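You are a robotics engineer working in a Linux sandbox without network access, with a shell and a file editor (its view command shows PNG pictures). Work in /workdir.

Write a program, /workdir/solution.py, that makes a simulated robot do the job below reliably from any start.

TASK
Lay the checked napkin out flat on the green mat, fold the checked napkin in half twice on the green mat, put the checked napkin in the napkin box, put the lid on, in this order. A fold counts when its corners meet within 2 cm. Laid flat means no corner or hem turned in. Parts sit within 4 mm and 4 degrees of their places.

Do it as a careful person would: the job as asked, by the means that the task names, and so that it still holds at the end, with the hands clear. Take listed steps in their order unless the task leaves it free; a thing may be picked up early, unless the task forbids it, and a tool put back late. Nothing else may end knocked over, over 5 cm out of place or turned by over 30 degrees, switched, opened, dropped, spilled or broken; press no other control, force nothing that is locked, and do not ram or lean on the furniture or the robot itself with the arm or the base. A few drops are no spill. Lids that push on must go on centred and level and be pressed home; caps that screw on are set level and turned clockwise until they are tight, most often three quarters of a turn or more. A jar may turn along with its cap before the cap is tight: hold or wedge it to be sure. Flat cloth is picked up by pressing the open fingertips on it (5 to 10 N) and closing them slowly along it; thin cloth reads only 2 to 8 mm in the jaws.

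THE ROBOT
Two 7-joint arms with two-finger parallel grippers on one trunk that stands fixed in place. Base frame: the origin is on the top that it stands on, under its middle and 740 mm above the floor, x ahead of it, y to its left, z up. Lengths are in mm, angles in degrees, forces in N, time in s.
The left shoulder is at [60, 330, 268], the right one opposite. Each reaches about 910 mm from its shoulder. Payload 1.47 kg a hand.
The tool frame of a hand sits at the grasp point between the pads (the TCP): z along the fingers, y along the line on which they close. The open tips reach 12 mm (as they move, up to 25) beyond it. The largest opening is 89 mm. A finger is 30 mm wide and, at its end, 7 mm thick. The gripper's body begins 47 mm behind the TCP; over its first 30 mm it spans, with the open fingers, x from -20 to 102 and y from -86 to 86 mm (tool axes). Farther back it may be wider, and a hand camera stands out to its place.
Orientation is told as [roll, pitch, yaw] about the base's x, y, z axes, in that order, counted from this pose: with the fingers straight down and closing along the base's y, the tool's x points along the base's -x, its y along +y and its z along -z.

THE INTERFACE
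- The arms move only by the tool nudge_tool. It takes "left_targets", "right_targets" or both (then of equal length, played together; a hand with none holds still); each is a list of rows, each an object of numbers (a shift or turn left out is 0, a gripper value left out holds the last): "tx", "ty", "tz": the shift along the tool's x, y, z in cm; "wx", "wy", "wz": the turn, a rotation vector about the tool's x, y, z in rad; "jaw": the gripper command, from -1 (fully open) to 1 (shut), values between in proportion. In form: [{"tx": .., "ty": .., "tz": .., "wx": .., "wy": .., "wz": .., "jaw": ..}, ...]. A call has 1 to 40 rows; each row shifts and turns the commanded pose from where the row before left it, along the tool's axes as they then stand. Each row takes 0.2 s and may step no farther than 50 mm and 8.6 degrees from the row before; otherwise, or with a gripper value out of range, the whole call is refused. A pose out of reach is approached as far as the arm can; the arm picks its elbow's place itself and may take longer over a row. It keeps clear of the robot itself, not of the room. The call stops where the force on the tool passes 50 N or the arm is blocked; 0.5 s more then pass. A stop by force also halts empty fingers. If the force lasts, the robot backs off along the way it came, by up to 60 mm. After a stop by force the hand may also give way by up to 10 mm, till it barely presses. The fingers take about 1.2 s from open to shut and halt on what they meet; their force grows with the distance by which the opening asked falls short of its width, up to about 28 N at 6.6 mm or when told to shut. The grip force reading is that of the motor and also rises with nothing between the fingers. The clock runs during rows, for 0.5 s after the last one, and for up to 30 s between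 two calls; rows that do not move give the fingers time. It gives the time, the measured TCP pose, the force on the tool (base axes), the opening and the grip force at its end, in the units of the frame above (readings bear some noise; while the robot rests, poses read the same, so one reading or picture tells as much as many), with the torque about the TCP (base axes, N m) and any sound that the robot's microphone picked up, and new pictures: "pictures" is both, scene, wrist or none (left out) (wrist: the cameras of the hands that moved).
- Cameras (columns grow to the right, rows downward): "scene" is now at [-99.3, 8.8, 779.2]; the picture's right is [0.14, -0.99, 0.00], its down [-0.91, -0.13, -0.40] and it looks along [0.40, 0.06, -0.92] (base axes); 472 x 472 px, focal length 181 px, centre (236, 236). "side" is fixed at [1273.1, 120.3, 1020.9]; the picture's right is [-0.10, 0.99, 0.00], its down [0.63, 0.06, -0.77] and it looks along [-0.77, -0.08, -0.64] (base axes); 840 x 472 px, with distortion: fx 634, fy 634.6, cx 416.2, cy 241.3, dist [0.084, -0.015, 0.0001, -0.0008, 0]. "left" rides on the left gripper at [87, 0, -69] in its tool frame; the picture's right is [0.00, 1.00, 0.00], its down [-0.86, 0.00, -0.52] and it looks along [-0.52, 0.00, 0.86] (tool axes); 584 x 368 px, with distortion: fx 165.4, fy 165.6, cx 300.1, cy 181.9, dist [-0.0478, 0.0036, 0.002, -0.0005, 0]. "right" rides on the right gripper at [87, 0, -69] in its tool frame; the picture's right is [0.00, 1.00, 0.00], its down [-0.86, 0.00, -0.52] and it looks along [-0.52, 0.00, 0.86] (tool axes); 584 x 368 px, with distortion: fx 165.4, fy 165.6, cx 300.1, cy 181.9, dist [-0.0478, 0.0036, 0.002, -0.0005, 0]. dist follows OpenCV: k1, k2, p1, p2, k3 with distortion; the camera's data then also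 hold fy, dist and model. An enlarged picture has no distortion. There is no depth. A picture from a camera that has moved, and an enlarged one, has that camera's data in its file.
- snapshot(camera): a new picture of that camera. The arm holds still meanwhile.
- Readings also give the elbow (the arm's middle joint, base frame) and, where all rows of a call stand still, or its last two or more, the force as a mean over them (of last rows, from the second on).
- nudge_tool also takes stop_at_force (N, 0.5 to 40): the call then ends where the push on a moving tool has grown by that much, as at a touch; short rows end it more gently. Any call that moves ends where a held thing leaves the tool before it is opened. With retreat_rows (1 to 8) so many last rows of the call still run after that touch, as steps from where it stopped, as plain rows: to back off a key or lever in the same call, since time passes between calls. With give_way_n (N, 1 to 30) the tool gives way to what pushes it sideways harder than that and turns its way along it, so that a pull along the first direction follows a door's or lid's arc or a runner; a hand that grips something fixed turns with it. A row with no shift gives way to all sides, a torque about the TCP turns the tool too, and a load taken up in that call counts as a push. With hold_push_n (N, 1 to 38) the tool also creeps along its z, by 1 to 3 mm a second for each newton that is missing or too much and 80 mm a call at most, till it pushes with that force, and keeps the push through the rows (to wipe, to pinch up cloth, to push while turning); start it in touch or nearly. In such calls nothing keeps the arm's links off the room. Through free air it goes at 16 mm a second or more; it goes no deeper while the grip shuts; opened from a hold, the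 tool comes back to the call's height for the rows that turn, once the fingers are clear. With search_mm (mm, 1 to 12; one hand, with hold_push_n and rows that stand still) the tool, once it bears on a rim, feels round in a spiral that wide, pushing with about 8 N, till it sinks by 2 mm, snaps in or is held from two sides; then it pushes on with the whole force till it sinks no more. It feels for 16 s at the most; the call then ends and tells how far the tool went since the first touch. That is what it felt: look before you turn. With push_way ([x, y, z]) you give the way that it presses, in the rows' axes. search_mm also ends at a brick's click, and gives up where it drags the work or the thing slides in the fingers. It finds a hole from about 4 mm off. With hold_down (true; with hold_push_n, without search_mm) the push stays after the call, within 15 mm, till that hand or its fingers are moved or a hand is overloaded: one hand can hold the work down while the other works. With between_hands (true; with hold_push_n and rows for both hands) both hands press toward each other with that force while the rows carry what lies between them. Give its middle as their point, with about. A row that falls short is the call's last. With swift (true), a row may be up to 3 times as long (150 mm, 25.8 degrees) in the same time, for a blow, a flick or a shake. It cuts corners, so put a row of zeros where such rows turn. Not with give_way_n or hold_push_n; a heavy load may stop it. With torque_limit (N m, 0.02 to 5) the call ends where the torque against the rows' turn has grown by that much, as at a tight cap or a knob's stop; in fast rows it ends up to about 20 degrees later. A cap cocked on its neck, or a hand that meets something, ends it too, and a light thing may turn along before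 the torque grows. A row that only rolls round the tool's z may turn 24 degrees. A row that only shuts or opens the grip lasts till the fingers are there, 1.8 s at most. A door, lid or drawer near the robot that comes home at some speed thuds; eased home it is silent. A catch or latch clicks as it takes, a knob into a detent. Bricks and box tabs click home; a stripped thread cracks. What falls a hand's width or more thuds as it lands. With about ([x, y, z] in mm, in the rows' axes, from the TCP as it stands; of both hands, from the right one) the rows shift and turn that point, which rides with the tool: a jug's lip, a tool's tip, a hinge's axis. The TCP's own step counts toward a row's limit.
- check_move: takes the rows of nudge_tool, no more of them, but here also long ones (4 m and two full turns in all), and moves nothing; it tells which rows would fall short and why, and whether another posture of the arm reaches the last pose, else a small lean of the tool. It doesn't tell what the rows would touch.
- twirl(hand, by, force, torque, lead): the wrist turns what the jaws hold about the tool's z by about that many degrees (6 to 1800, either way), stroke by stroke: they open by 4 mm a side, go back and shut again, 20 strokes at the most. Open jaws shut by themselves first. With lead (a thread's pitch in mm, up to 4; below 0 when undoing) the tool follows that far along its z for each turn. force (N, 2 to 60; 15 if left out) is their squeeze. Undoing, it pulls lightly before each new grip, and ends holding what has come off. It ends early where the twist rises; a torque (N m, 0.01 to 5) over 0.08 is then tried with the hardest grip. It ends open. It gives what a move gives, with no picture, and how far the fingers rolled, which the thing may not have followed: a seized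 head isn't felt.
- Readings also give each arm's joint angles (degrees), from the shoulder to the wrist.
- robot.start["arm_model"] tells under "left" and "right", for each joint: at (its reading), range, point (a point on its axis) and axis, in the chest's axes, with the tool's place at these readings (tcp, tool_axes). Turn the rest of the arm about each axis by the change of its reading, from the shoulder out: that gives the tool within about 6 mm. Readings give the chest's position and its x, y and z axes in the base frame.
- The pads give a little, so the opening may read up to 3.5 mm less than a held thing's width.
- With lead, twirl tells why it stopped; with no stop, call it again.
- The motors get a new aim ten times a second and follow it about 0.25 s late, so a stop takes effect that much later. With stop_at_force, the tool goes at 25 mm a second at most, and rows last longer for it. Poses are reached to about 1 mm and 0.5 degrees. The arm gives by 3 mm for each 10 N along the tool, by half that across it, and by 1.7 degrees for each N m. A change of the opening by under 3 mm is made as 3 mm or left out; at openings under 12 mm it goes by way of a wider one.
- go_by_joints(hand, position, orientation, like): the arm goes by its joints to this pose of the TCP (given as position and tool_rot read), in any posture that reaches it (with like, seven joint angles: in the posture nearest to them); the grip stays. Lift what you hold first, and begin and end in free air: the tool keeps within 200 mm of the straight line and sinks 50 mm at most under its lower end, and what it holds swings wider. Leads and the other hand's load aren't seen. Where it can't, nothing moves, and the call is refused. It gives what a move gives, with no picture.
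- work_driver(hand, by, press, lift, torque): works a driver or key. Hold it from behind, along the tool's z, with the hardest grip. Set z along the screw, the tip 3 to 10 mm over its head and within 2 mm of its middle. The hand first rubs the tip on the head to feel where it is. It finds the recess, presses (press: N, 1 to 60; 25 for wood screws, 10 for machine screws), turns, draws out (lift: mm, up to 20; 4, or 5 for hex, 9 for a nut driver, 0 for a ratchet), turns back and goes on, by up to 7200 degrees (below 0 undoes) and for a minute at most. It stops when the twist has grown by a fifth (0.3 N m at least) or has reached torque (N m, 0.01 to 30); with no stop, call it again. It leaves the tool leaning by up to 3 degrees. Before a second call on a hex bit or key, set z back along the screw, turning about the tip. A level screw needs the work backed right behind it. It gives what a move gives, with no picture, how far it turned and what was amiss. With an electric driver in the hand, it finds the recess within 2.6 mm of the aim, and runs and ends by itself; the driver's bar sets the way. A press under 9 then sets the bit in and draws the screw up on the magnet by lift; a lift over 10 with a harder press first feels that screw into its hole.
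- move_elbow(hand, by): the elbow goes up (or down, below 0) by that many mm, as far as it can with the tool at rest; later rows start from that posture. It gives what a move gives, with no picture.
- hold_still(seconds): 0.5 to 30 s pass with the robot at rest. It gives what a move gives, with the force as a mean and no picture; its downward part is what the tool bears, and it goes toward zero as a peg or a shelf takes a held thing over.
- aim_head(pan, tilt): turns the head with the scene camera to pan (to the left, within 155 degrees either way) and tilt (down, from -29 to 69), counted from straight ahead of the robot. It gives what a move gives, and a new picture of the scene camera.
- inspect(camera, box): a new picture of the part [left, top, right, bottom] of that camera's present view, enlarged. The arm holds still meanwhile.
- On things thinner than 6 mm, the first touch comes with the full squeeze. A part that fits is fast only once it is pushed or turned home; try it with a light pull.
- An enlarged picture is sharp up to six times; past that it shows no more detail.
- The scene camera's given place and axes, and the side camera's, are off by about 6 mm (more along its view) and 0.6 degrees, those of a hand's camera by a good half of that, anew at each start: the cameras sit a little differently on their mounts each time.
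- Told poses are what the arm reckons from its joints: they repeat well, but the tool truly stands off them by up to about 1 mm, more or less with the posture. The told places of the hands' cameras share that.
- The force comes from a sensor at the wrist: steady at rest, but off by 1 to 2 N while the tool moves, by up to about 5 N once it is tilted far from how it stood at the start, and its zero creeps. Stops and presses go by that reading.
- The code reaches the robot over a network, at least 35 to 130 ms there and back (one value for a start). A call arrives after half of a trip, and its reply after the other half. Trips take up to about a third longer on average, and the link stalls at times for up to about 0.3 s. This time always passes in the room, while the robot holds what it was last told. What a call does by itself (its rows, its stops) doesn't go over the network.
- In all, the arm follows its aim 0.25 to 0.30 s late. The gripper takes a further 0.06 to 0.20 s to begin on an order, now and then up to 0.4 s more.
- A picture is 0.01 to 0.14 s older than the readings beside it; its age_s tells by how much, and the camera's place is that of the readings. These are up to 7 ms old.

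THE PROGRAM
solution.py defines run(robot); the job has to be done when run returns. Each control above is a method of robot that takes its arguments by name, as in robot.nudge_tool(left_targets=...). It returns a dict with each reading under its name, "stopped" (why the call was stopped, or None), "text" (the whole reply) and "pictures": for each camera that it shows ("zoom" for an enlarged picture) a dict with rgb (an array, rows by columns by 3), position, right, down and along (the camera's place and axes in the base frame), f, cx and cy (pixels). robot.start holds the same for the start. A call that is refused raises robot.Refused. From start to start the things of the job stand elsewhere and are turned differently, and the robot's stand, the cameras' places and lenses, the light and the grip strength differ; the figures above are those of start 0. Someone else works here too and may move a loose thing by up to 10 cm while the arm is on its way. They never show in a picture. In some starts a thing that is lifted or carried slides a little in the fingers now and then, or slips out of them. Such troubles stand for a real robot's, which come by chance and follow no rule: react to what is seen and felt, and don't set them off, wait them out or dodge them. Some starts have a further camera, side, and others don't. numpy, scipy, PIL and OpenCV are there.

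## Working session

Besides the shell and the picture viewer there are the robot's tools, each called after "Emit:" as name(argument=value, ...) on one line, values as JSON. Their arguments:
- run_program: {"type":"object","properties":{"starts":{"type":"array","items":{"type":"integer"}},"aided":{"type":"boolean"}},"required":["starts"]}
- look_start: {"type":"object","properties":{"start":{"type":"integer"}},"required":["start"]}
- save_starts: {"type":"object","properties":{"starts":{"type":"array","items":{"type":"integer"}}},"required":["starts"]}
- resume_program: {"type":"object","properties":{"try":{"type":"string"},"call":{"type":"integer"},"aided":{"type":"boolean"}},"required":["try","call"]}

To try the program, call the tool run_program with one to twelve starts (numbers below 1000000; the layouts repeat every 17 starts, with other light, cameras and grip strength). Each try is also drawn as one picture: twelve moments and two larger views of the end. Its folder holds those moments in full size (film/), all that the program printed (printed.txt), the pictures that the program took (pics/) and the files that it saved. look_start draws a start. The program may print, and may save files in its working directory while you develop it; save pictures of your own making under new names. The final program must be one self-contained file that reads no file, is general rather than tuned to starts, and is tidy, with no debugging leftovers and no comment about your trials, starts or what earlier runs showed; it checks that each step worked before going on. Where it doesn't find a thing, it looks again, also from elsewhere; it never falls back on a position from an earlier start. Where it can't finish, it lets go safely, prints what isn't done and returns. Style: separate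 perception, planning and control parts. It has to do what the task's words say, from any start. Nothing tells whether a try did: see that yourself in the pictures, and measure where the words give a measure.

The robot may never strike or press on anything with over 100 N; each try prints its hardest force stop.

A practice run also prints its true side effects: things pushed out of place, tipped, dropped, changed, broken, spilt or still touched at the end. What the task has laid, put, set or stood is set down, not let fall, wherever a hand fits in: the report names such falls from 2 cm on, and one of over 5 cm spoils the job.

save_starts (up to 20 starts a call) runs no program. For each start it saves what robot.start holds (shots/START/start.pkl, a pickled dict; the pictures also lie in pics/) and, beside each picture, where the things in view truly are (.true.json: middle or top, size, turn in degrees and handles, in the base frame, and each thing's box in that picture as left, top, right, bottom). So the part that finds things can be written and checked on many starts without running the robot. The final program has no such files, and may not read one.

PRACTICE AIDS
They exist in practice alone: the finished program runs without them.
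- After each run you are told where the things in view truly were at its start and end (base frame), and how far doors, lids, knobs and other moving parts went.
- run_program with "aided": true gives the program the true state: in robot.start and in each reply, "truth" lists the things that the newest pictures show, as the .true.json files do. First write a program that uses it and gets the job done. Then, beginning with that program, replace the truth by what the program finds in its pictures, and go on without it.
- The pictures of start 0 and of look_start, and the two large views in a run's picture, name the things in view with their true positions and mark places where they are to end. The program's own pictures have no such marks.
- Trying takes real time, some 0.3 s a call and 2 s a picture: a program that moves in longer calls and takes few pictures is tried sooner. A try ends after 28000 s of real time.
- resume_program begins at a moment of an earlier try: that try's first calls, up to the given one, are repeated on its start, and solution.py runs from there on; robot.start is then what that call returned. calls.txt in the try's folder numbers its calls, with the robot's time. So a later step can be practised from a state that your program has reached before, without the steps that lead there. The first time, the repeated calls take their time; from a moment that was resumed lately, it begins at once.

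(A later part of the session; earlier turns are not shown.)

```bash
cd /workdir && cat src/c_plan.py src/d_control.py
```

```text
# ======================================================================================
# Planning
# ======================================================================================
# A pose is [x, y, z, yaw, lean about x, lean about y] of a TCP. Its yaw is not wrapped, so
# that it also tells how far the wrist is wound. A stance is a dict of poses by hand.

TIP = 24.5             # how far nearly shut fingertips reach beyond the TCP
FREE_HEIGHT = 110.     # a TCP this high clears everything on the table
INSET = 17.            # from a side hem to the middle of a finger
DEEP, SHALLOW = 39., 15.    # from the held hem to the middle of a pinch
BITE = 28.             # from an edge to the finger that pins it while it is scooped up
NARROW_GAP = 121.      # the least distance between the hands when their cameras point outward
BOX_INSIDE = 196.
PACKED_RUN = 148.      # from the wall behind the packed napkin to the fingers on its crease
REST = {'left': np.array([300., 480., 260., -180., 0., 0.]),
        'right': np.array([300., -480., 260., -180., 0., 0.])}


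def pose_at(xy, z, yaw, lean=(0., 0.)):
    return np.array([xy[0], xy[1], z, yaw, lean[0], lean[1]], float)


def tip_pose(xy, height, yaw, lean=(0., 0.)):
    """The pose that puts the fingertips at a place; the hand leans along `lean` by its length."""
    lean = np.asarray(lean, float)
    return pose_at(xy + TIP * np.radians(lean), height + TIP, yaw, left_of(lean))


def shifted(pose, xy=(0., 0.), z=0.):
    return pose + np.array([xy[0], xy[1], z, 0, 0, 0])


def raised(pose, z=FREE_HEIGHT):
    return shifted(pose, z=max(z - pose[2], 0))


def tool_axes(pose):
    turn = Rotation.from_rotvec([*pose[4:], 0], degrees=True) * Rotation.from_euler('z', pose[3], degrees=True)
    return turn.as_matrix() @ np.diag([-1., 1., -1.])


def easy_yaw(hand, xy):
    """The yaw at which the wrist is in the middle of its range."""
    return heading(np.asarray(xy[:2]) - SHOULDER[hand]) - 180


def yaws_closing_along(hand, xy, direction):
    yaw = easy_yaw(hand, xy)
    yaw += wrap(heading(direction) - 90 - yaw, 180)
    return [yaw, yaw - 180, yaw + 180]


def wrist_of(pose):
    return pose[:3] + 282 * np.array([np.radians(pose[5]), -np.radians(pose[4]), 1])


def arm_slack(hand, pose):
    """How far a pose is from the arm's limits of reach and wrist turn; below zero beyond them."""
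    reach = 720 - length(wrist_of(pose) - [*SHOULDER[hand], 268])
    from_base = length(pose[:2] - SHOULDER[hand]) - np.interp(pose[2], (100, 280), (200, 170))
    twist = 152 - abs(pose[3] - easy_yaw(hand, pose))
    return min(reach, from_base, twist, pose[0] - 90)


def forearm_points(hand, pose):
    shoulder, wrist = np.array([*SHOULDER[hand], 268]), wrist_of(pose)
    span, along = min(length(wrist - shoulder), 728), unit(wrist - shoulder)
    ahead = (298 ** 2 + span ** 2 - 431 ** 2) / (2 * span)
    elbow = shoulder + ahead * along + np.sqrt(max(298 ** 2 - ahead ** 2, 0)) * unit(UP - along[2] * along)
    return np.vstack([np.linspace(elbow, wrist, 10), np.linspace(wrist, pose[:3], 6)[1:-1]])


def hand_footprint(pose):
    return pose[:2] + turned(np.array([[45., 90.], [-125., 90.], [-125., -90.], [45., -90.]]), pose[3])


def pair_slack(stance):
    """How much room the two arms and hands leave each other."""
    left, right = (forearm_points(hand, stance[hand]) for hand in HANDS)
    arms = np.linalg.norm(left[:, None] - right, axis=-1).min() - 105
    if length(stance['left'][:2] - stance['right'][:2]) > 400:
        return arms
    return min(arms, gap_between(*(hand_footprint(stance[hand]) for hand in HANDS)) - 10)


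def slack(stances):
    """The least room along a list of stances."""
    least = np.inf
    for stance in stances:
        least = min([least] + [arm_slack(hand, pose) for hand, pose in stance.items()])
        if len(stance) == 2 and least >= 0:
            least = min(least, pair_slack(stance))
        if least < 0:
            break
    return least


def parted(stance):
    """A stance with the hands drawn away from each other."""
    apart = 70 * unit((stance['left'] - stance['right'])[:2])
    return {hand: hover_pose(hand, pose[:2] + sign * apart, pose[2], pose[3])
            for (hand, pose), sign in zip(stance.items(), (1, -1))}


def plan_travel(now, goal):
    """Stances that take both hands through free air to a goal without meeting."""
    def room(stops):
        return min(pair_slack({hand: a[hand] + share * (b[hand] - a[hand]) for hand in HANDS})
                   for a, b in zip(stops, stops[1:]) for share in np.linspace(0.06, 1, 16))

    start, end = ({hand: raised(stance[hand]) for hand in HANDS} for stance in (now, goal))
    detours = ([[]] + [[{**start, hand: end[hand]}] for hand in HANDS]
               + [[{**end, hand: REST[hand]}] for hand in HANDS] + [[REST]])
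    routes = [[start, *before, *detour, *after, end] for detour in detours
              for before in ([], [parted(start)]) for after in ([], [parted(end)])]
    enough = min(5, pair_slack(start) - 1, pair_slack(end) - 1)
    return (next((route for route in routes if room(route) >= enough), None) or max(routes, key=room)) + [goal]


def work_centre(mat):
    """The place on the mat where both hands work best."""
    return np.clip([390., 0.], mat.centre - [45, 80], mat.centre + [45, 80])


def survey_pose(centre):
    return pose_at(centre - [70, 0], 370, -180, (0, -12))


def hover_pose(hand, xy, z, yaw=None):
    """A pose over a place, drawn toward or away from the arm's base as far as its reach needs."""
    offset = xy - SHOULDER[hand]
    radius = np.clip(length(offset), 215, np.sqrt(712 ** 2 - (z + 14) ** 2))
    return pose_at(SHOULDER[hand] + radius * unit(offset), z, easy_yaw(hand, xy) if yaw is None else yaw)


# ----- box and lid --------------------------------------------------------------------

def base_footprints():
    return [shoulder + 75 * np.array([way(a) for a in range(0, 360, 30)]) for shoulder in SHOULDER.values()]


def plan_route(block, goal, obstacles, mat):
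    """Places that lead a block to its goal past the obstacles, the goal last; None if there is no way."""
    obstacles = obstacles + base_footprints()
    allowed = [min(8, gap_between(block.corners(), o) - 2, gap_between(goal.corners(), o) - 2) for o in obstacles]
    middle = (block.centre + goal.centre) / 2
    detours = [[]] + [[replace(block, centre=middle + [dx, dy], yaw=yaw)]
                      for dx, dy in sorted(itertools.product(range(-180, 181, 60), repeat=2), key=length)
                      for yaw in (goal.yaw, block.yaw) if mat.low[0] < middle[0] + dx < mat.high[0] - 60]
    for detour in detours:
        stops = [block, *detour, goal]
        places = [replace(block, centre=a.centre + share * (b.centre - a.centre), yaw=a.yaw + share * (b.yaw - a.yaw))
                  for a, b in zip(stops, stops[1:]) for share in np.linspace(0, 1, 9)[1:]]
        if all(gap_between(place.corners(), o) >= least for place in places for o, least in zip(obstacles, allowed)):
            return places
    return None


def riding_pose(pose, block, place):
    """Where a hand that holds a block goes when the block goes to another place."""
    turn = place.yaw - block.yaw
    return pose_at(place.centre + turned(pose[:2] - block.centre, turn), pose[2], pose[3] + turn)


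def carried(block, grip, pose):
    """Where a block is once the hand that took it at `grip` has gone to `pose`."""
    turn = pose[3] - grip[3]
    return replace(block, centre=pose[:2] + turned(block.centre - grip[:2], turn), yaw=block.yaw + turn)


def grips_on(name, block, hand):
    """The poses in which a hand can take the box by a wall or the lid by its bow."""
    for k in range(4):
        outward = way(block.yaw + 90 * k)
        xy = block.centre + (name == 'box') * outward * (BOX.side / 2 - 1.5)
        for yaw in yaws_closing_along(hand, xy, outward):
            yield pose_at(xy, 40 if name == 'box' else LID.top + 25, yaw)


def plan_carry(name, block, route, hand, cloth=None):
    """The poses of a hand that carries a block along a route, the grip first; None if it cannot."""
    def worth(poses):
        room = min(slack([{hand: pose} for pose in poses + [raised(poses[0]), raised(poses[-1])]]), 60)
        if cloth is not None and room > 0 and name == 'box':
            room *= np.clip(np.linalg.norm(cloth.outline - poses[0][:2], axis=1).min() / 60, 0.01, 1)
        return room

    best = max(([grip] + [riding_pose(grip, block, place) for place in route]
                for grip in grips_on(name, block, hand)), key=worth)
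    return best if worth(best) > 0 else None


def parking_places(name, block, mat):
    """Places beside the work for the box or the lid, the nearest first."""
    side = 1 if name == 'box' else -1
    y = work_centre(mat)[1] + side * 385
    y = max(y, block.centre[1]) if side > 0 else min(y, block.centre[1])
    places = [replace(block, centre=np.array([x, y]), yaw=block.yaw - wrap(block.yaw, 90))
              for x in np.arange(mat.high[0] - 100, mat.low[0] + 100, -25)]
    places = [p for p in places if min(gap_between(p.corners(), base) for base in base_footprints()) > 70]
    return sorted(places, key=lambda place: length(place.centre - block.centre))


def plan_capping(lid, box, hand):
    """The grip on the lid and the place on the box that a hand can bring it to; None if it cannot."""
    def room(option):
        grip, seat = option
        end = riding_pose(grip, lid, seat)
        stances = [{hand: pose} for pose in (grip, raised(grip), end, raised(end, 150))]
        return min(slack(stances), 60) - 0.1 * abs(seat.yaw - lid.yaw)

    yaw = lid.yaw + wrap(box.yaw - lid.yaw, 90)
    seats = [replace(lid, centre=box.centre, yaw=yaw + turn) for turn in (0, 90, -90)]
    best = max(itertools.product(grips_on('lid', lid, hand), seats), key=room)
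    return best if room(best) > 5 else None


def relay_place(lid, box, mat):
    """A place on the mat, clear of the box, where both hands reach the lid."""
    places = [replace(lid, centre=np.array([x, y], float), yaw=lid.yaw - wrap(lid.yaw, 90))
              for x in range(230, 480, 30) for y in range(-260, 0, 20)]
    places = [place for place in places if gap_between(place.corners(), box.corners()) > 30]
    return min(places, key=lambda place: length(place.centre - [max(330, mat.low[0] + 110), -60]))


# ----- napkin -------------------------------------------------------------------------

@dataclass
class Hold:
    """Places on the napkin, one for each hand that is to take it, and the way from them into the cloth."""
    places: list
    inward: np.ndarray
    depth: float = DEEP                 # how far they lie from the edge
    span: float = NAPKIN - 2 * INSET    # the most cloth that there can be between them
    closing: list = None                # the lines on which the fingers shut, if not the inward one


@dataclass
class Grasp:
    """The hands on one edge of the napkin, as they took hold of it."""
    places: dict
    yaws: dict
    inward: np.ndarray

    @property
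    def middle(self):
        return np.mean(list(self.places.values()), 0)

    @property
    def gap(self):
        return 2 * max(length(place - self.middle) for place in self.places.values())

    def stance(self, middle, height, turn=0., gap=None, lean=0.):
        scale = gap / self.gap if gap else 1
        return {hand: tip_pose(middle + scale * turned(place - self.middle, turn), height, self.yaws[hand] + turn,
                               turned(self.inward, turn) * lean) for hand, place in self.places.items()}

    def lift(self, middle, height, turn):
        """Stances that lift the napkin and bring it, turned, over another place."""
        return [self.stance(self.middle + share * (middle - self.middle), 70 + share ** .6 * (height - 70), share * turn)
                for share in np.linspace(0, 1, 7)]


def grasps_for(hold):
    """Every way to put hands on a hold."""
    closing = hold.closing or [hold.inward] * len(hold.places)
    for hands in itertools.permutations(HANDS, len(hold.places)):
        for yaws in itertools.product(*map(yaws_closing_along, hands, hold.places, closing)):
            grasp = Grasp(dict(zip(hands, hold.places)), dict(zip(hands, yaws)), hold.inward)
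            if slack([grasp.stance(grasp.middle, 0), grasp.stance(grasp.middle, FREE_HEIGHT)]) >= 0:
                yield grasp


def edge_hold(a, b, toward, depth, inset=INSET):
    along = unit(b - a)
    inward = normal_toward(along, toward - a)
    return Hold([a + inset * along + depth * inward, b - inset * along + depth * inward], inward, depth)


def onto_cloth(cloth, place, inward):
    """The nearest place where a pinch along `inward` has both fingers on the cloth."""
    for _, dx, dy in sorted((np.hypot(dx, dy), dx, dy) for dx in range(-48, 49, 4) for dy in range(-48, 49, 4)):
        if cloth.covers([place + [dx, dy] + step * inward for step in (-16, 0, 16)]).all():
            return place + [dx, dy]
    return place


def loose_hold(cloth, places, inward, span=NAPKIN - 2 * INSET):
    """A hold near the places whose pinches run with the checks, since the cloth hardly buckles aslant."""
    closing = [cloth.along_checks(place, inward) for place in places]
    places = [onto_cloth(cloth, place, line) for place, line in zip(places, closing)]
    return Hold(places, normal_toward(places[1] - places[0], inward), DEEP, span, closing)


def hem_end(cloth, corner, sign):
    """Where the hem that leaves a corner, ahead or back along the outline, is lost from sight."""
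    points = cloth.along_outline(corner.index, 0, sign * (NAPKIN + 40))
    end, lag = 25, 14
    while end < len(points) - 1:
        run = unit(points[end] - points[0])
        if (unit(points[end] - points[end - lag]) @ run < np.cos(np.radians(38))
                or length(points[end] - points[0]) > NAPKIN + 8):
            break
        end += 1
    run = unit(points[end - lag] - points[0])
    for k in range(50, end - 35, 20):
        if cloth.follows_checks(points[k] + 22 * sign * left_of(run), points[k + 10] - points[k - 10]) < 0.1:
            return points[k]
    return points[np.argmax((points[:end] - points[0]) @ run)]


def hem_holds(cloth, held_edge):
    """Holds along a hem that runs out from a clear corner, the most promising first."""
    found = []
    for corner in cloth.corners:
        for sign in (1, -1) if corner.quality > 0.4 else ():
            end = hem_end(cloth, corner, sign)
            other = min(cloth.corners, key=lambda c: length(c.place - end))
            end, quality = (other.place, other.quality) if length(other.place - end) < 20 else (end, 0)
            reach = length(end - corner.place)
            whole = quality > 0.4 and reach > NAPKIN - 22
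            if reach > 0.62 * NAPKIN:
                hold = edge_hold(corner.place, end, cloth.centre, SHALLOW if whole else DEEP)
                hold = hold if whole else loose_hold(cloth, hold.places, hold.inward)
< truncated lines 327-354 >
...ex in sorted(apexes, key=lambda c: -c.quality):
            for end in sorted(ends, key=lambda e: -max(unit(e - apex.place) @ w for w in (apex.back, apex.ahead))):
                hold = edge_hold(apex.place, end, cloth.centre, DEEP)
                holds.append(loose_hold(cloth, [apex.place + 42 * apex.inward, hold.places[1]], hold.inward))
    elif length(ends[0] - ends[1]) > 1.1 * NAPKIN:
        holds += tip_holds(cloth, *ends)
    return holds


def plan_hangs(cloth, mat, last_move):
    """Ways to lift a tip of the napkin and trail the cloth out: the hand, its pose on the tip, and its path."""
    centre = work_centre(mat)

    def promise(corner):
        trailing = last_move == 'hang' and corner.place[1] < cloth.centre[1]
        return corner.quality + length(corner.place - cloth.centre) / 150 + 0.5 * trailing

    for corner in sorted(cloth.corners, key=promise, reverse=True):
        inward = unit(corner.inward + unit(cloth.centre - corner.place))
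        closing = cloth.along_checks(corner.place + 36 * inward, inward)
        place = onto_cloth(cloth, corner.place + 36 * inward, closing)
        options = [(hand, side, yaw) for hand, side in (('right', 1), ('left', -1))
                   for yaw in yaws_closing_along(hand, place, closing)]
        for hand, side, yaw in options:
            end_yaw = yaw + wrap(-90 * side - heading(inward))
            path = [tip_pose(place, 150, yaw)] + [
                tip_pose(centre + [0, side * y], height, end_yaw)
                for y, height in ((-250, 425), (-235, 385), (-150, 330), (0, 190), (150, 40), (200, 6))]
            if slack([{hand: pose} for pose in [tip_pose(place, 0, yaw)] + path]) >= 0:
                yield hand, tip_pose(place, 0, yaw), path
                break


@dataclass
class Lay:
    """How the hands lay the napkin down: turned by `turn`, along `course`, counted from `origin`."""
    grasp: Grasp
    turn: float
    course: np.ndarray
    origin: np.ndarray
    profile: list

    def stances(self, gap=None):
        return [self.grasp.stance(self.origin + run * self.course, height, self.turn, gap)
                for run, height in self.profile]

    def lift(self):
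        run, height = self.profile[0]
        return self.grasp.lift(self.origin + run * self.course, height, self.turn)


def plan_spread(hold, mat):
    """Lifts a hold and lays the napkin out by trailing it; the origin is where the hands let go."""
    middles = [np.clip(work_centre(mat) + shift, mat.centre - [50, 115], mat.centre + [50, 115])
               for shift in ((0, 0), (-50, 0), (50, 30), (-50, -60), (0, 60))]
    options = []
    for grasp, course, travel in itertools.product(grasps_for(hold), (180, 0, 90, -90), (360, 320, 280)):
        turn = wrap(course + 180 - heading(grasp.inward))
        profile = [(-travel, 325 - hold.depth), (12 - travel, 295 - hold.depth), (-0.55 * travel, 165),
                   (-65, 30), (-30, hold.depth - 10), (-25, 3)]
        for rank, middle in enumerate(middles):
            lay = Lay(grasp, turn, way(course), middle + (NAPKIN / 2 - hold.depth) * way(course), profile)
            options.append((travel - 0.2 * abs(turn) - 25 * abs(way(course)[1]) - 3 * rank, lay))
    options.sort(key=lambda option: -option[0])
    return next((lay for _, lay in options if slack(lay.stances(hold.span)) > 3 and slack(lay.lift()) >= 0), None)


def plan_fold(holds, mat, courses, hanging):
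    """Lifts a hold and trails the napkin's free half onto the mat; the origin is where its hem comes to lie."""
    profile = [(-35, hanging + 24), (-25, hanging + 6), (65, hanging - 42), (170, hanging - NAPKIN / 2 + 7)]
    options = []
    for rank, hold in enumerate(holds):
        for grasp, course, dx, dy in itertools.product(grasps_for(hold), courses, (0, -30, 30), (0, 45, -45, 80)):
            turn = wrap(course - heading(grasp.inward))
            middle = work_centre(mat) + [dx, dy]
            quarters = np.array([[1, 1], [1, -1], [-1, 1], [-1, -1]]) * [NAPKIN / 4, grasp.gap / 2 + INSET]
            if mat.margin(middle + turned(quarters, course)) > 22:
                cost = 100 * rank + 0.1 * length([dx, dy]) + 0.1 * abs(turn) + abs(wrap(course, 90))
                options.append((cost, Lay(grasp, turn, way(course), middle - NAPKIN / 4 * way(course), profile)))
    for _, lay in sorted(options, key=lambda option: option[0]):
        landings = [lay.grasp.stance(lay.origin + run * lay.course, 0, lay.turn) for run in (-10, 60)]
        if slack(lay.stances() + landings) > 3 and slack(lay.lift()) >= 0:
            return lay
    return None


def edge_holds(corners, depth, inset=INSET):
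    """The holds on the four edges of a napkin that lies square."""
    return [edge_hold(a, b, corners.mean(0), depth, inset) for a, b in zip(corners, np.roll(corners, -1, 0))]


def plan_landing(lay, lower, offset):
    """Stances that bring the held edge back from the end of a lay onto the lower corners."""
    course = normal_toward(lower[0] - lower[1], lay.course)
    run, height = lay.profile[-1]
    start, end = lay.origin + run * lay.course, np.mean(lower, 0) + offset * course
    skew = wrap(heading(course) - heading(lay.course))
    return [lay.grasp.stance(start + share * (end - start), z, lay.turn + min(1.5 * share, 1) * skew)
            for share, z in ((0.55, 0.535 * height), (0.92, 18), (1, 4))]


def plan_packing(hold, box):
    """Lifts the folded napkin by its crease and draws it over a wall into the box; the origin is that wall."""
    profile = [(-30, 195), (-25, 155), (40, 130), (80, 100), (100, 55), (118, 24), (PACKED_RUN, 13)]
    options = []
    for grasp, k in itertools.product(grasps_for(hold), range(4)):
        course = way(box.yaw + 90 * k)
        turn = wrap(heading(-course) - heading(grasp.inward))
        lay = Lay(grasp, turn, course, box.centre - BOX_INSIDE / 2 * course, profile)
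        room = slack(lay.stances() + lay.lift())
        if room > 3:
            options.append((abs(turn) - min(room, 40), lay))
    return min(options, key=lambda option: option[0], default=(0, None))[1]


# ======================================================================================
# Control
# ======================================================================================

WIDE_OPEN = 89.
PINCH_OPENING = 26.
COMPLIANCE = np.array([0.15, 0.15, 0.3])    # how far the arm gives for each newton
SCOOP_OPENING = 35.


class Arms:
    """Moves the hands along stances and keeps track of their commanded poses."""

    def __init__(self, robot):
        self.robot = robot
        self.readings = dict(robot.start)
        self.aim = {hand: self.measured(hand) for hand in HANDS}

    def call(self, control, **arguments):
        try:
            reply = getattr(self.robot, control)(**arguments)
        except self.robot.Refused as refusal:
            raise Setback(f'{control} was refused: {refusal}')
        self.readings.update(reply)
        return reply

    def measured(self, hand):
        turn = Rotation.from_euler('xyz', self.readings[f'{hand}_tool_rot'], degrees=True)
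        axis = turn.apply(UP)
        lean = unit(np.cross(UP, axis)) * np.degrees(np.arccos(np.clip(axis[2], -1, 1)))
        yaw = (Rotation.from_rotvec(lean, degrees=True).inv() * turn).as_rotvec(degrees=True)[2]
        position = self.readings[f'{hand}_position']
        wound = self.readings[f'{hand}_joint angles'][6] * (1 if hand == 'left' else -1)
        expected = easy_yaw(hand, position) + wound
        return pose_at(position, position[2], expected + wrap(yaw - expected), lean)

    def opening(self, hand):
        return self.readings[f'{hand}_opening']

    def push(self, hand):
        return self.readings[f'{hand}_force'][2]

    def holds(self, hand):
        return self.opening(hand) > 0.5

    def stance(self, hands, xy=(0., 0.), z=0.):
        return {hand: shifted(self.aim[hand], xy, z) for hand in hands}

    def move(self, stances, opening=None, step=40., may_stop=False, guarded=True, **options):
        """Moves through the stances; `opening` is one for all of them or a list. Tells whether it was stopped."""
        openings = opening if isinstance(opening, list) else [opening] * len(stances)
        hands = list(stances[0])
        rows, last = [], self.aim
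        for stance, jaws in zip(stances, openings):
            change = {hand: stance[hand] - last[hand] for hand in hands}
            count = int(max(max(length(c[:3]) / step, length(c[3:]) / 8.4) for c in change.values())) + 1
            rows += [({hand: last[hand] + change[hand] * (k + 1) / count for hand in hands}, jaws)
                     for k in range(count)]
            last = stance
        if guarded and min(pair_slack({**self.aim, **stance}) for stance, _ in rows) < min(pair_slack(self.aim), 0) - 12:
            raise Setback('the hands would come too close to each other')
        for first in range(0, len(rows), 40):
            stopped = self.send(hands, rows[first:first + 40], options)
            if stopped and not may_stop:
                raise Setback(stopped)
            if stopped:
                return True
        return False

    def send(self, hands, rows, options):
        targets, aim = {f'{hand}_targets': [] for hand in hands}, dict(self.aim)
        for stance, jaws in rows:
            for hand in hands:
                axes = tool_axes(aim[hand])
                shift = axes.T @ (stance[hand] - aim[hand])[:3] / 10
                turn = Rotation.from_matrix(axes.T @ tool_axes(stance[hand])).as_rotvec()
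                row = dict(zip(('tx', 'ty', 'tz', 'wx', 'wy', 'wz'), map(float, [*shift, *turn])))
                if jaws is not None:
                    row['jaw'] = float(np.clip(1 - 2 * jaws / WIDE_OPEN, -1, 1))
                targets[f'{hand}_targets'].append(row)
                aim[hand] = stance[hand]
        stopped = self.call('nudge_tool', **targets, **options)['stopped']
        for hand in hands:
            pose = self.measured(hand)
            pose[:3] -= COMPLIANCE * self.readings[f'{hand}_force']
            error = pose - aim[hand]
            if 'hold_push_n' not in options and (length(error[:3]) > 15 or length(error[3:]) > 6):
                stopped = stopped or f'the {hand} hand fell short of its aim'
            self.aim[hand] = aim[hand] + error * (1 if stopped else np.array([1, 1, 1, 0.3, 0.3, 0.3]))
        return stopped

    def wait(self, hands, rows=1, opening=None, **options):
        self.move([self.stance(hands)] * rows, opening, **options)

    def travel(self, goal, opening=WIDE_OPEN):
        """Takes empty hands through free air; a hand with no goal goes out of the way."""
        goal = {**REST, **goal}
        stances = plan_travel(self.aim, goal)
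        self.move(stances, [None] + [opening] * (len(stances) - 1), step=49)

    def check_grip(self, hands):
        if not all(self.holds(hand) for hand in hands):
            raise Setback('the fingers are empty')

    def press(self, hands, force):
        for _ in range(4):
            self.wait(hands, 2, hold_push_n=force)
            if all(self.push(hand) > 0.5 * force for hand in hands):
                return

    def pinch(self, stance, opening=PINCH_OPENING):
        """Presses the open fingers onto the cloth and shuts them; this takes the top layer alone."""
        self.travel({hand: raised(pose) for hand, pose in stance.items()}, opening)
        for wider in (0, 8, 16):
            self.move([{hand: shifted(pose, z=z) for hand, pose in stance.items()} for z in (14, 2.5)], opening + wider)
            self.press(stance, 5 + wider / 5)
            self.wait(stance, opening=0, hold_push_n=5 + wider / 5)
            self.move([self.stance(stance, z=14)], may_stop=True)
            stance = {hand: pose for hand, pose in stance.items() if not self.holds(hand)}
            if not stance:
                return
        raise Setback('the fingers are empty')

    def scoop(self, stance, inward, opening):
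        """Pins the cloth with the inner finger and sweeps its edge up with the outer one; this takes all layers."""
        self.travel({hand: raised(pose) for hand, pose in stance.items()}, opening)
        self.move([{hand: shifted(pose, z=z) for hand, pose in stance.items()} for z in (18, 4.5)])
        self.press(stance, 7)
        openings = list(np.arange(opening - 6, 11, -6)) + [0.] * 4
        self.move([self.stance(stance, inward * (opening - max(o, 3)) / 2) for o in openings], openings)
        self.move([self.stance(stance, z=14)])
        self.check_grip(stance)

    def stretch(self, widest):
        """Parts the hands until the cloth between them is taut, and tells how far apart they may be."""
        apart = self.aim['left'][:2] - self.aim['right'][:2]
        half = unit(apart) * max(widest - length(apart), 0) / 2
        self.move([{'left': shifted(self.aim['left'], half), 'right': shifted(self.aim['right'], -half)}],
                  step=3.5, may_stop=True, stop_at_force=2.5)
        self.check_grip(HANDS)
        return length(self.aim['left'][:2] - self.aim['right'][:2]) - 6

    def smooth_out(self, hands, stroke):
        """Opens the fingers while they press, which undoes their pinch, and draws the cloth along."""
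        self.press(hands, 3)
        self.move([self.stance(hands)] * 3 + [self.stance(hands, stroke), self.stance(hands, stroke, 30)],
                  [12, 19, PINCH_OPENING, None, None], step=8)

    def let_fall_outward(self, hands, inward):
        """Opens the hands by their outer fingers alone, so that the held hem falls outward, and rises."""
        openings = [12., 20., 28., 28.]
        self.move([self.stance(hands, -inward * o / 2) for o in openings], openings)
        DEV.peek(self, 'open')
        self.move([self.stance(hands, z=45)], step=15)


class Eyes:
    """Takes pictures, and keeps what it has learnt about the mounts of the hands' cameras."""

    def __init__(self, arms):
        self.arms = arms
        self.mounts = {camera: np.zeros(6) for camera in (*HANDS, 'scene')}

    def snapshot(self, camera):
        return View(self.arms.call('snapshot', camera=camera)['pictures'][camera], self.mounts[camera])

    def close_up(self, camera, points, view=None):
        """An enlarged view that shows the points, as far as the camera's present view has them."""
        view = view or self.snapshot(camera)
        pixels = view.project(points)
        pixels = pixels[np.isfinite(pixels).all(1)]
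        size = view.picture['rgb'].shape[1::-1]
        low = np.clip(pixels.min(0, initial=1e4), 0, size)
        high = np.clip(pixels.max(0, initial=-1e4), 0, size)
        if min(high - low) < 12:
            return view
        reply = self.arms.call('inspect', camera=camera, box=[int(v) for v in (*low, *high)])
        return View(reply['pictures']['zoom'], self.mounts[camera])

    def turn_head(self, pan, tilt):
        return View(self.arms.call('aim_head', pan=pan, tilt=tilt)['pictures']['scene'])
```

```bash
cd /workdir && cat src/e_job.py
```

```text
# ======================================================================================
# The job
# ======================================================================================

OWN_HAND = {'box': 'left', 'lid': 'right'}
HEAD_TURNS = ((0, 58), (25, 55), (-25, 55), (0, 40))


class Job:
    def __init__(self, robot):
        self.arms = Arms(robot)
        self.eyes = Eyes(self.arms)
        self.mat = None
        self.blocks = {}
        self.homes = {}
        self.held_edge = None
        self.corners = None

    # ----- looking --------------------------------------------------------------------

    def search(self, find):
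        """What a finder makes of the head camera's pictures, tried with the head turned several ways."""
        self.arms.travel({})
        for pan, tilt in HEAD_TURNS:
            found = find(self.eyes.turn_head(pan, tilt))
            if found is not None:
                return found
        found = find(self.view_from('right', survey_pose(np.array([420., -60.]))))
        if found is None:
            raise GiveUp('something that the job needs is not to be seen')
        return found

    def view_from(self, hand, pose):
        self.arms.travel({hand: pose})
        return self.eyes.snapshot(hand)

    def picture_of(self, block, hand, view):
        return self.eyes.close_up(hand, replace(block, side=block.side + 50).vertices(), view).picture

    def locate(self, name, hand, yaw=None):
        """Measures the box or the lid from straight above, following it if it has been moved."""
        for attempt in range(5):
            block = self.blocks[name]
            view = self.view_from(hand, hover_pose(hand, block.centre, 230, yaw))
            rough = find_blocks(view).get(name)
            fitted = rough and fit_block([self.picture_of(rough, hand, view)], rough, self.eyes.mounts[hand])
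            if fitted:
                found = fitted[0]
            else:
                found = rough or self.search(lambda seen: find_blocks(seen).get(name))
            self.blocks[name] = replace(found, yaw=block.yaw + wrap(found.yaw - block.yaw, 90))
            DEV.note('locate', name, bool(fitted), self.blocks[name])
            if fitted and length(found.centre - block.centre) < 40:
                return self.blocks[name]
        raise Setback(f'the {name} could not be measured')

    def calibrate(self, name):
        """Finds how a hand's camera sits on its mount, from views of a block at several turns and heights."""
        hand = OWN_HAND[name]
        for attempt in range(3):
            block = self.locate(name, hand)
            middle = easy_yaw(hand, block.centre)
            poses = [hover_pose(hand, block.centre + shift, z, middle + turn) for shift, z, turn in
                     (((50, 0), 340, 75), ((0, 0), 190, 75), ((0, 0), 190, -75), ((-40, 0), 340, -75))]
            pictures = [self.picture_of(block, hand, self.view_from(hand, pose)) for pose in poses]
            fitted = fit_block(pictures, replace(block, side=(BOX if name == 'box' else LID).side),
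                               self.eyes.mounts[hand], calibrate=True, reaches=(12, 6, 3, 3))
            DEV.note('calibrate', name, fitted)
            if fitted and length(fitted[0].centre - block.centre) < 12:
                self.blocks[name], self.eyes.mounts[hand] = fitted
                return

    def survey(self):
        """Looks at the napkin from above."""
        for shift in ((0, 0), (-30, -120), (-30, 100)):
            self.arms.travel({'right': survey_pose(work_centre(self.mat) + shift)})
            rim = np.array(list(itertools.product(*zip(self.mat.low - 20, self.mat.high + 20))))
            cloth = find_cloth(self.eyes.close_up('right', at_height(rim, 0)), self.mat)
            if cloth:
                DEV.show(cloth)
                return cloth
        raise GiveUp('the napkin is not on the mat')

    # ----- box and lid ----------------------------------------------------------------

    def take(self, name, hand, grip):
        opening = 26 if name == 'box' else 72
        self.arms.travel({hand: raised(grip)}, opening)
        self.arms.move([{hand: shifted(grip, z=32 if name == 'box' else 20)}])
        self.arms.move([{hand: grip}], step=5, stop_at_force=8)
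        self.arms.wait([hand], opening=0)
        if not self.arms.holds(hand) or (self.arms.opening(hand) > 30) != (name == 'lid'):
            raise Setback(f'the grip on the {name} failed')

    def release(self, hand):
        self.arms.wait([hand], opening=min(self.arms.opening(hand) + 24, WIDE_OPEN), may_stop=True)
        self.arms.move([{hand: raised(self.arms.aim[hand])}], step=25, may_stop=True)

    def carry(self, name, hand, goal, obstacles=(), cloth=None):
        """Brings the box or the lid to a goal, just clear of the table, and sees that it got there."""
        for attempt in range(6):
            try:
                block = self.locate(name, hand)
                if length(block.centre - goal.centre) < 12 and abs(block.yaw - goal.yaw) < 5:
                    return
                others = [b.corners() for other, b in self.blocks.items() if other != name]
                route = plan_route(block, goal, others + list(obstacles), self.mat)
                poses = route and plan_carry(name, block, route, hand, cloth)
                if not poses:
                    raise GiveUp(f'there is no way to carry the {name}')
                self.take(name, hand, poses[0])
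                self.homes.setdefault(name, block)
                try:
                    self.arms.move([{hand: shifted(pose, z=8)} for pose in poses], step=30)
                    self.arms.move([{hand: poses[-1]}], step=3, may_stop=True, stop_at_force=3)
                finally:
                    self.blocks[name] = carried(block, poses[0], self.arms.aim[hand])
                self.release(hand)
            except Setback as setback:
                DEV.note('SETBACK', setback)
                self.release(hand)
        raise GiveUp(f'the {name} could not be moved')

    def clear_mat(self):
        self.mat = self.search(find_mat)
        for name in ('box', 'lid'):
            self.blocks[name] = self.search(lambda view: find_blocks(view).get(name))
        self.calibrate('box')
        self.calibrate('lid')
        overview = self.view_from('right', survey_pose(work_centre(self.mat)))
        self.mat = find_mat(overview) or self.mat
        cloth = find_cloth(overview, self.mat)
        DEV.note('mat', self.mat)
        for name in ('box', 'lid'):
            hand = OWN_HAND[name]
            view = self.view_from(hand, hover_pose(hand, self.blocks[name].centre, 340))
            places = parking_places(name, self.blocks[name], self.mat)
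            own = replace(self.blocks[name], side=260).corners()
            free = [p for p in places if clutter(view, replace(p, side=p.side + 50).corners(), own) < 0.03]
            DEV.note('parking', name, [round(clutter(view, replace(p, side=p.side + 50).corners(), own), 2) for p in places])
            self.carry(name, hand, free[0] if free else max(places, key=lambda p: p.centre[0]), cloth=cloth)

    # ----- laying flat ----------------------------------------------------------------

    def set_cloth_down(self):
        """Lowers whatever cloth the hands still hold onto the mat and lets go."""
        arms, anyway = self.arms, dict(may_stop=True, guarded=False)
        holding = [hand for hand in HANDS if arms.opening(hand) < 12 and arms.holds(hand) and arms.aim[hand][2] > 45]
        empty = [hand for hand in HANDS if hand not in holding]
        if empty:
            arms.wait(empty, 2, PINCH_OPENING, **anyway)
            arms.move([{hand: raised(arms.aim[hand]) for hand in empty}], **anyway)
        if holding:
            if empty:
                arms.move(plan_travel(arms.aim, {**arms.aim, empty[0]: REST[empty[0]]}), **anyway)
            middle = np.mean([arms.aim[hand][:2] for hand in holding], 0)
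            shift = np.clip(middle, work_centre(self.mat) - 70, work_centre(self.mat) + 70) - middle
            over = arms.stance(holding, shift)
            arms.move([over, {hand: pose_at(pose, TIP + 12, pose[3]) for hand, pose in over.items()}], step=25, **anyway)
            arms.wait(holding, 2, PINCH_OPENING, **anyway)

    def hang(self, hand, grip, path):
        self.arms.pinch({hand: grip}, 34)
        self.arms.move([{hand: pose} for pose in path[:2]])
        self.arms.wait([hand], 3)
        self.arms.move([{hand: pose} for pose in path[2:]], step=28)
        self.arms.smooth_out([hand], 10 * unit((path[-1] - path[-2])[:2]))

    def spread(self, hold, lay):
        self.arms.pinch(lay.grasp.stance(lay.grasp.middle, 0), PINCH_OPENING if hold.depth == SHALLOW else 32)
        self.arms.move(lay.lift())
        gap = self.arms.stretch(hold.span + 14)
        DEV.note('gap', lay.grasp.gap, '->', gap)
        self.arms.move(lay.stances(gap), step=24)
        DEV.peek(self.arms, 'laid', hold.depth == SHALLOW)
        self.arms.smooth_out(HANDS, 25 * lay.course)
        self.held_edge = -lay.course if hold.depth == SHALLOW else None

    def lay_flat(self):
        last_move, spreads, setbacks = None, 0, 0
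        for attempt in range(10):
            try:
                cloth = self.survey()
                DEV.stage(self, 'unfold')
                self.corners = flat_corners(cloth)
                if self.corners is not None and self.mat.margin(self.corners) > 0:
                    return
                holds = unfolding_holds(cloth, last_move, self.held_edge) if spreads < 7 else []
                plans = ((hold, lay) for hold in holds if (lay := plan_spread(hold, self.mat)))
                plan = next(itertools.islice(plans, setbacks // 2, None), None)
                if plan:
                    DEV.show(cloth, plan[0].places, f'spread {plan[0].depth} {plan[0].span:.0f} turn {plan[1].turn:.0f} {heading(plan[1].course):.0f} {plan[1].profile[0][0]}')
                    self.spread(*plan)
                    last_move, spreads, setbacks = 'spread', spreads + 1, 0
                    continue
                plans = list(plan_hangs(cloth, self.mat, last_move))
                if not plans:
                    raise GiveUp('the napkin is out of reach')
                DEV.show(cloth, [plans[setbacks % len(plans)][1][:2]], 'hang')
                self.hang(*plans[setbacks % len(plans)])
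                last_move, spreads, setbacks = 'hang', 0, 0
            except Setback as setback:
                DEV.note('SETBACK', setback)
                setbacks += 1
                self.set_cloth_down()
        raise GiveUp('the napkin would not lie flat')

    # ----- folding --------------------------------------------------------------------

    def lower_corners(self, lay):
        """The corners of the half that lies on the mat, each seen by the hand that will come down on it."""
        corners = []
        for hand, pose in lay.grasp.stance(lay.origin, 0, lay.turn, lay.grasp.gap + 2 * INSET).items():
            place, window = pose[:2], np.array([[-1, -1], [1, 1], [-1, 1], [1, -1]]) * 95 + pose[:2]
            cloth = find_cloth(self.eyes.close_up(hand, at_height(window, 0)), self.mat, window=tuple(window[:2]))
            corner = cloth and corner_near(cloth, place, lay.course, unit(lay.origin - place))
            DEV.show(cloth) if cloth else None
            DEV.note('lower', hand, corner, 'planned', place)
            if corner is None:
                raise Setback('a lower corner is not to be seen')
            corners.append(corner)
        return corners

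    def fold_over(self, lay, offset):
        """With the edge in hand, trails the free half onto the mat and lays the edge onto its corners."""
        self.arms.move(lay.lift(), step=35)
        self.arms.wait(HANDS, 4)
        self.arms.move(lay.stances(), step=18)
        lower = self.lower_corners(lay)
        self.arms.move(plan_landing(lay, lower, offset), step=15)
        DEV.peek(self.arms, 'landed')
        self.arms.let_fall_outward(HANDS, normal_toward(lower[0] - lower[1], lay.course))
        self.held_edge = lay.course

    def fold_once(self):
        holds = sorted(edge_holds(self.corners, SHALLOW),
                       key=lambda hold: 0 if self.held_edge is None else -hold.inward @ self.held_edge)
        lay = plan_fold(holds, self.mat, (90, -90, 80, 100, -80, -100), NAPKIN - SHALLOW - 12)
        if lay is None:
            raise Setback('no edge of the flat napkin is within reach')
        DEV.note('fold1', lay.turn, lay.course, lay.origin, lay.grasp)
        self.arms.pinch(lay.grasp.stance(lay.grasp.middle, 0))
        self.fold_over(lay, 13)
        cloth = self.survey()
        self.corners = outer_square(cloth)
        DEV.note('FOLD1', side_lengths(self.corners), flaws(cloth, self.corners))
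        DEV.stage(self, 'folded once')

    def fold_again(self):
        inset = (side_lengths(self.corners).min() - NARROW_GAP) / 2
        holds = [hold for hold in edge_holds(self.corners, BITE - 1.5, inset) if length(np.subtract(*hold.places)) < 200]
        lay = plan_fold(holds, self.mat, (0, 180), NAPKIN - BITE)
        if lay is None:
            raise Setback('no end of the folded napkin is within reach')
        DEV.note('fold2', lay.turn, lay.course, lay.origin, lay.grasp)
        grasp = lay.grasp
        self.arms.scoop(grasp.stance(grasp.middle - grasp.inward * (SCOOP_OPENING - 3) / 2, 0, lean=-3.5),
                        grasp.inward, SCOOP_OPENING)
        self.fold_over(lay, 15)
        cloth = self.survey()
        self.corners = outer_square(cloth)
        DEV.note('FOLD2', side_lengths(self.corners), flaws(cloth, self.corners))
        DEV.stage(self, 'folded twice')

    # ----- packing --------------------------------------------------------------------

    def pack(self):
        box = self.locate('box', 'left')
        self.corners = outer_square(self.survey())
        edge = min(edge_holds(self.corners, BITE - 1.5), key=lambda hold: hold.inward @ self.held_edge)
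        lay = plan_packing(replace(edge, places=[np.mean(edge.places, 0)]), box)
        if lay is None:
            raise Setback('there is no way to bring the napkin to the box')
        DEV.note('pack', lay.turn, lay.course, lay.origin, lay.grasp)
        grasp = lay.grasp
        self.arms.scoop(grasp.stance(grasp.middle - grasp.inward * (SCOOP_OPENING - 3) / 2, 0, lean=-5),
                        grasp.inward, SCOOP_OPENING)
        self.arms.move(lay.lift(), step=30)
        DEV.peek(self.arms, 'hanging')
        self.arms.move(lay.stances(), step=15)
        self.arms.let_fall_outward(grasp.places, -lay.course)
        self.locate('box', 'left')
        DEV.stage(self, 'packed')

    # ----- closing the box ------------------------------------------------------------

    def lid_in_hand(self, hand, lid, grip):
        """Measures where the lid hangs in the fingers."""
        pose = self.arms.measured(hand)
        rise = pose[2] - grip[2]
        expected = replace(carried(lid, grip, pose), foot=rise, top=LID.top + rise)
        fitted = fit_block([self.eyes.snapshot(hand).picture], expected, self.eyes.mounts[hand], reaches=(14, 6, 3))
        DEV.note('in hand', expected, fitted and fitted[0])
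        return fitted[0] if fitted else expected

    def put_lid_on(self, hand):
        box = self.locate('box', hand)
        lid = self.locate('lid', hand)
        plan = plan_capping(lid, box, hand)
        if plan is None:
            raise Setback('the lid is out of reach')
        grip, seat = plan
        self.take('lid', hand, grip)
        self.lid_in_hand(hand, lid, grip)
        over = shifted(riding_pose(grip, lid, seat), z=BOX.top + 7)
        self.arms.move([{hand: shifted(grip, z=BOX.top + 7)}, {hand: over}], step=25)
        self.arms.move([{hand: over}])
        held = self.lid_in_hand(hand, lid, grip)
        over = riding_pose(self.arms.measured(hand), held, seat)
        self.arms.move([{hand: over}])
        self.arms.move([{hand: pose_at(over, grip[2] + 15, over[3])}], step=3, may_stop=True, stop_at_force=6)
        DEV.note('skirt', self.arms.measured(hand)[2] - grip[2])
        self.arms.wait([hand], 5, hold_push_n=8)
        DEV.note('skirt', self.arms.measured(hand)[2] - grip[2])
        self.arms.wait([hand], 5, hold_push_n=18)
        DEV.note('skirt', self.arms.measured(hand)[2] - grip[2])
        self.release(hand)
        self.view_from(hand, hover_pose(hand, box.centre, 260))

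    def close_box(self):
        self.carry('box', 'left', self.homes.get('box', self.blocks['box']))
        hand = 'right'
        if plan_capping(self.blocks['lid'], self.blocks['box'], hand) is None:
            self.carry('lid', hand, relay_place(self.blocks['lid'], self.blocks['box'], self.mat))
            hand = 'left'
        DEV.stage(self, 'box home')
        self.put_lid_on(hand)
        self.arms.travel({})


def run(robot):
    job = Job(robot)
    job.clear_mat()
    try:
        job.lay_flat()
        job.fold_once()
        job.fold_again()
        job.pack()
    except (Setback, GiveUp) as trouble:
        DEV.note('TROUBLE', trouble)
        job.set_cloth_down()
        job.homes['box'] = job.blocks['box']
    job.close_box()
```

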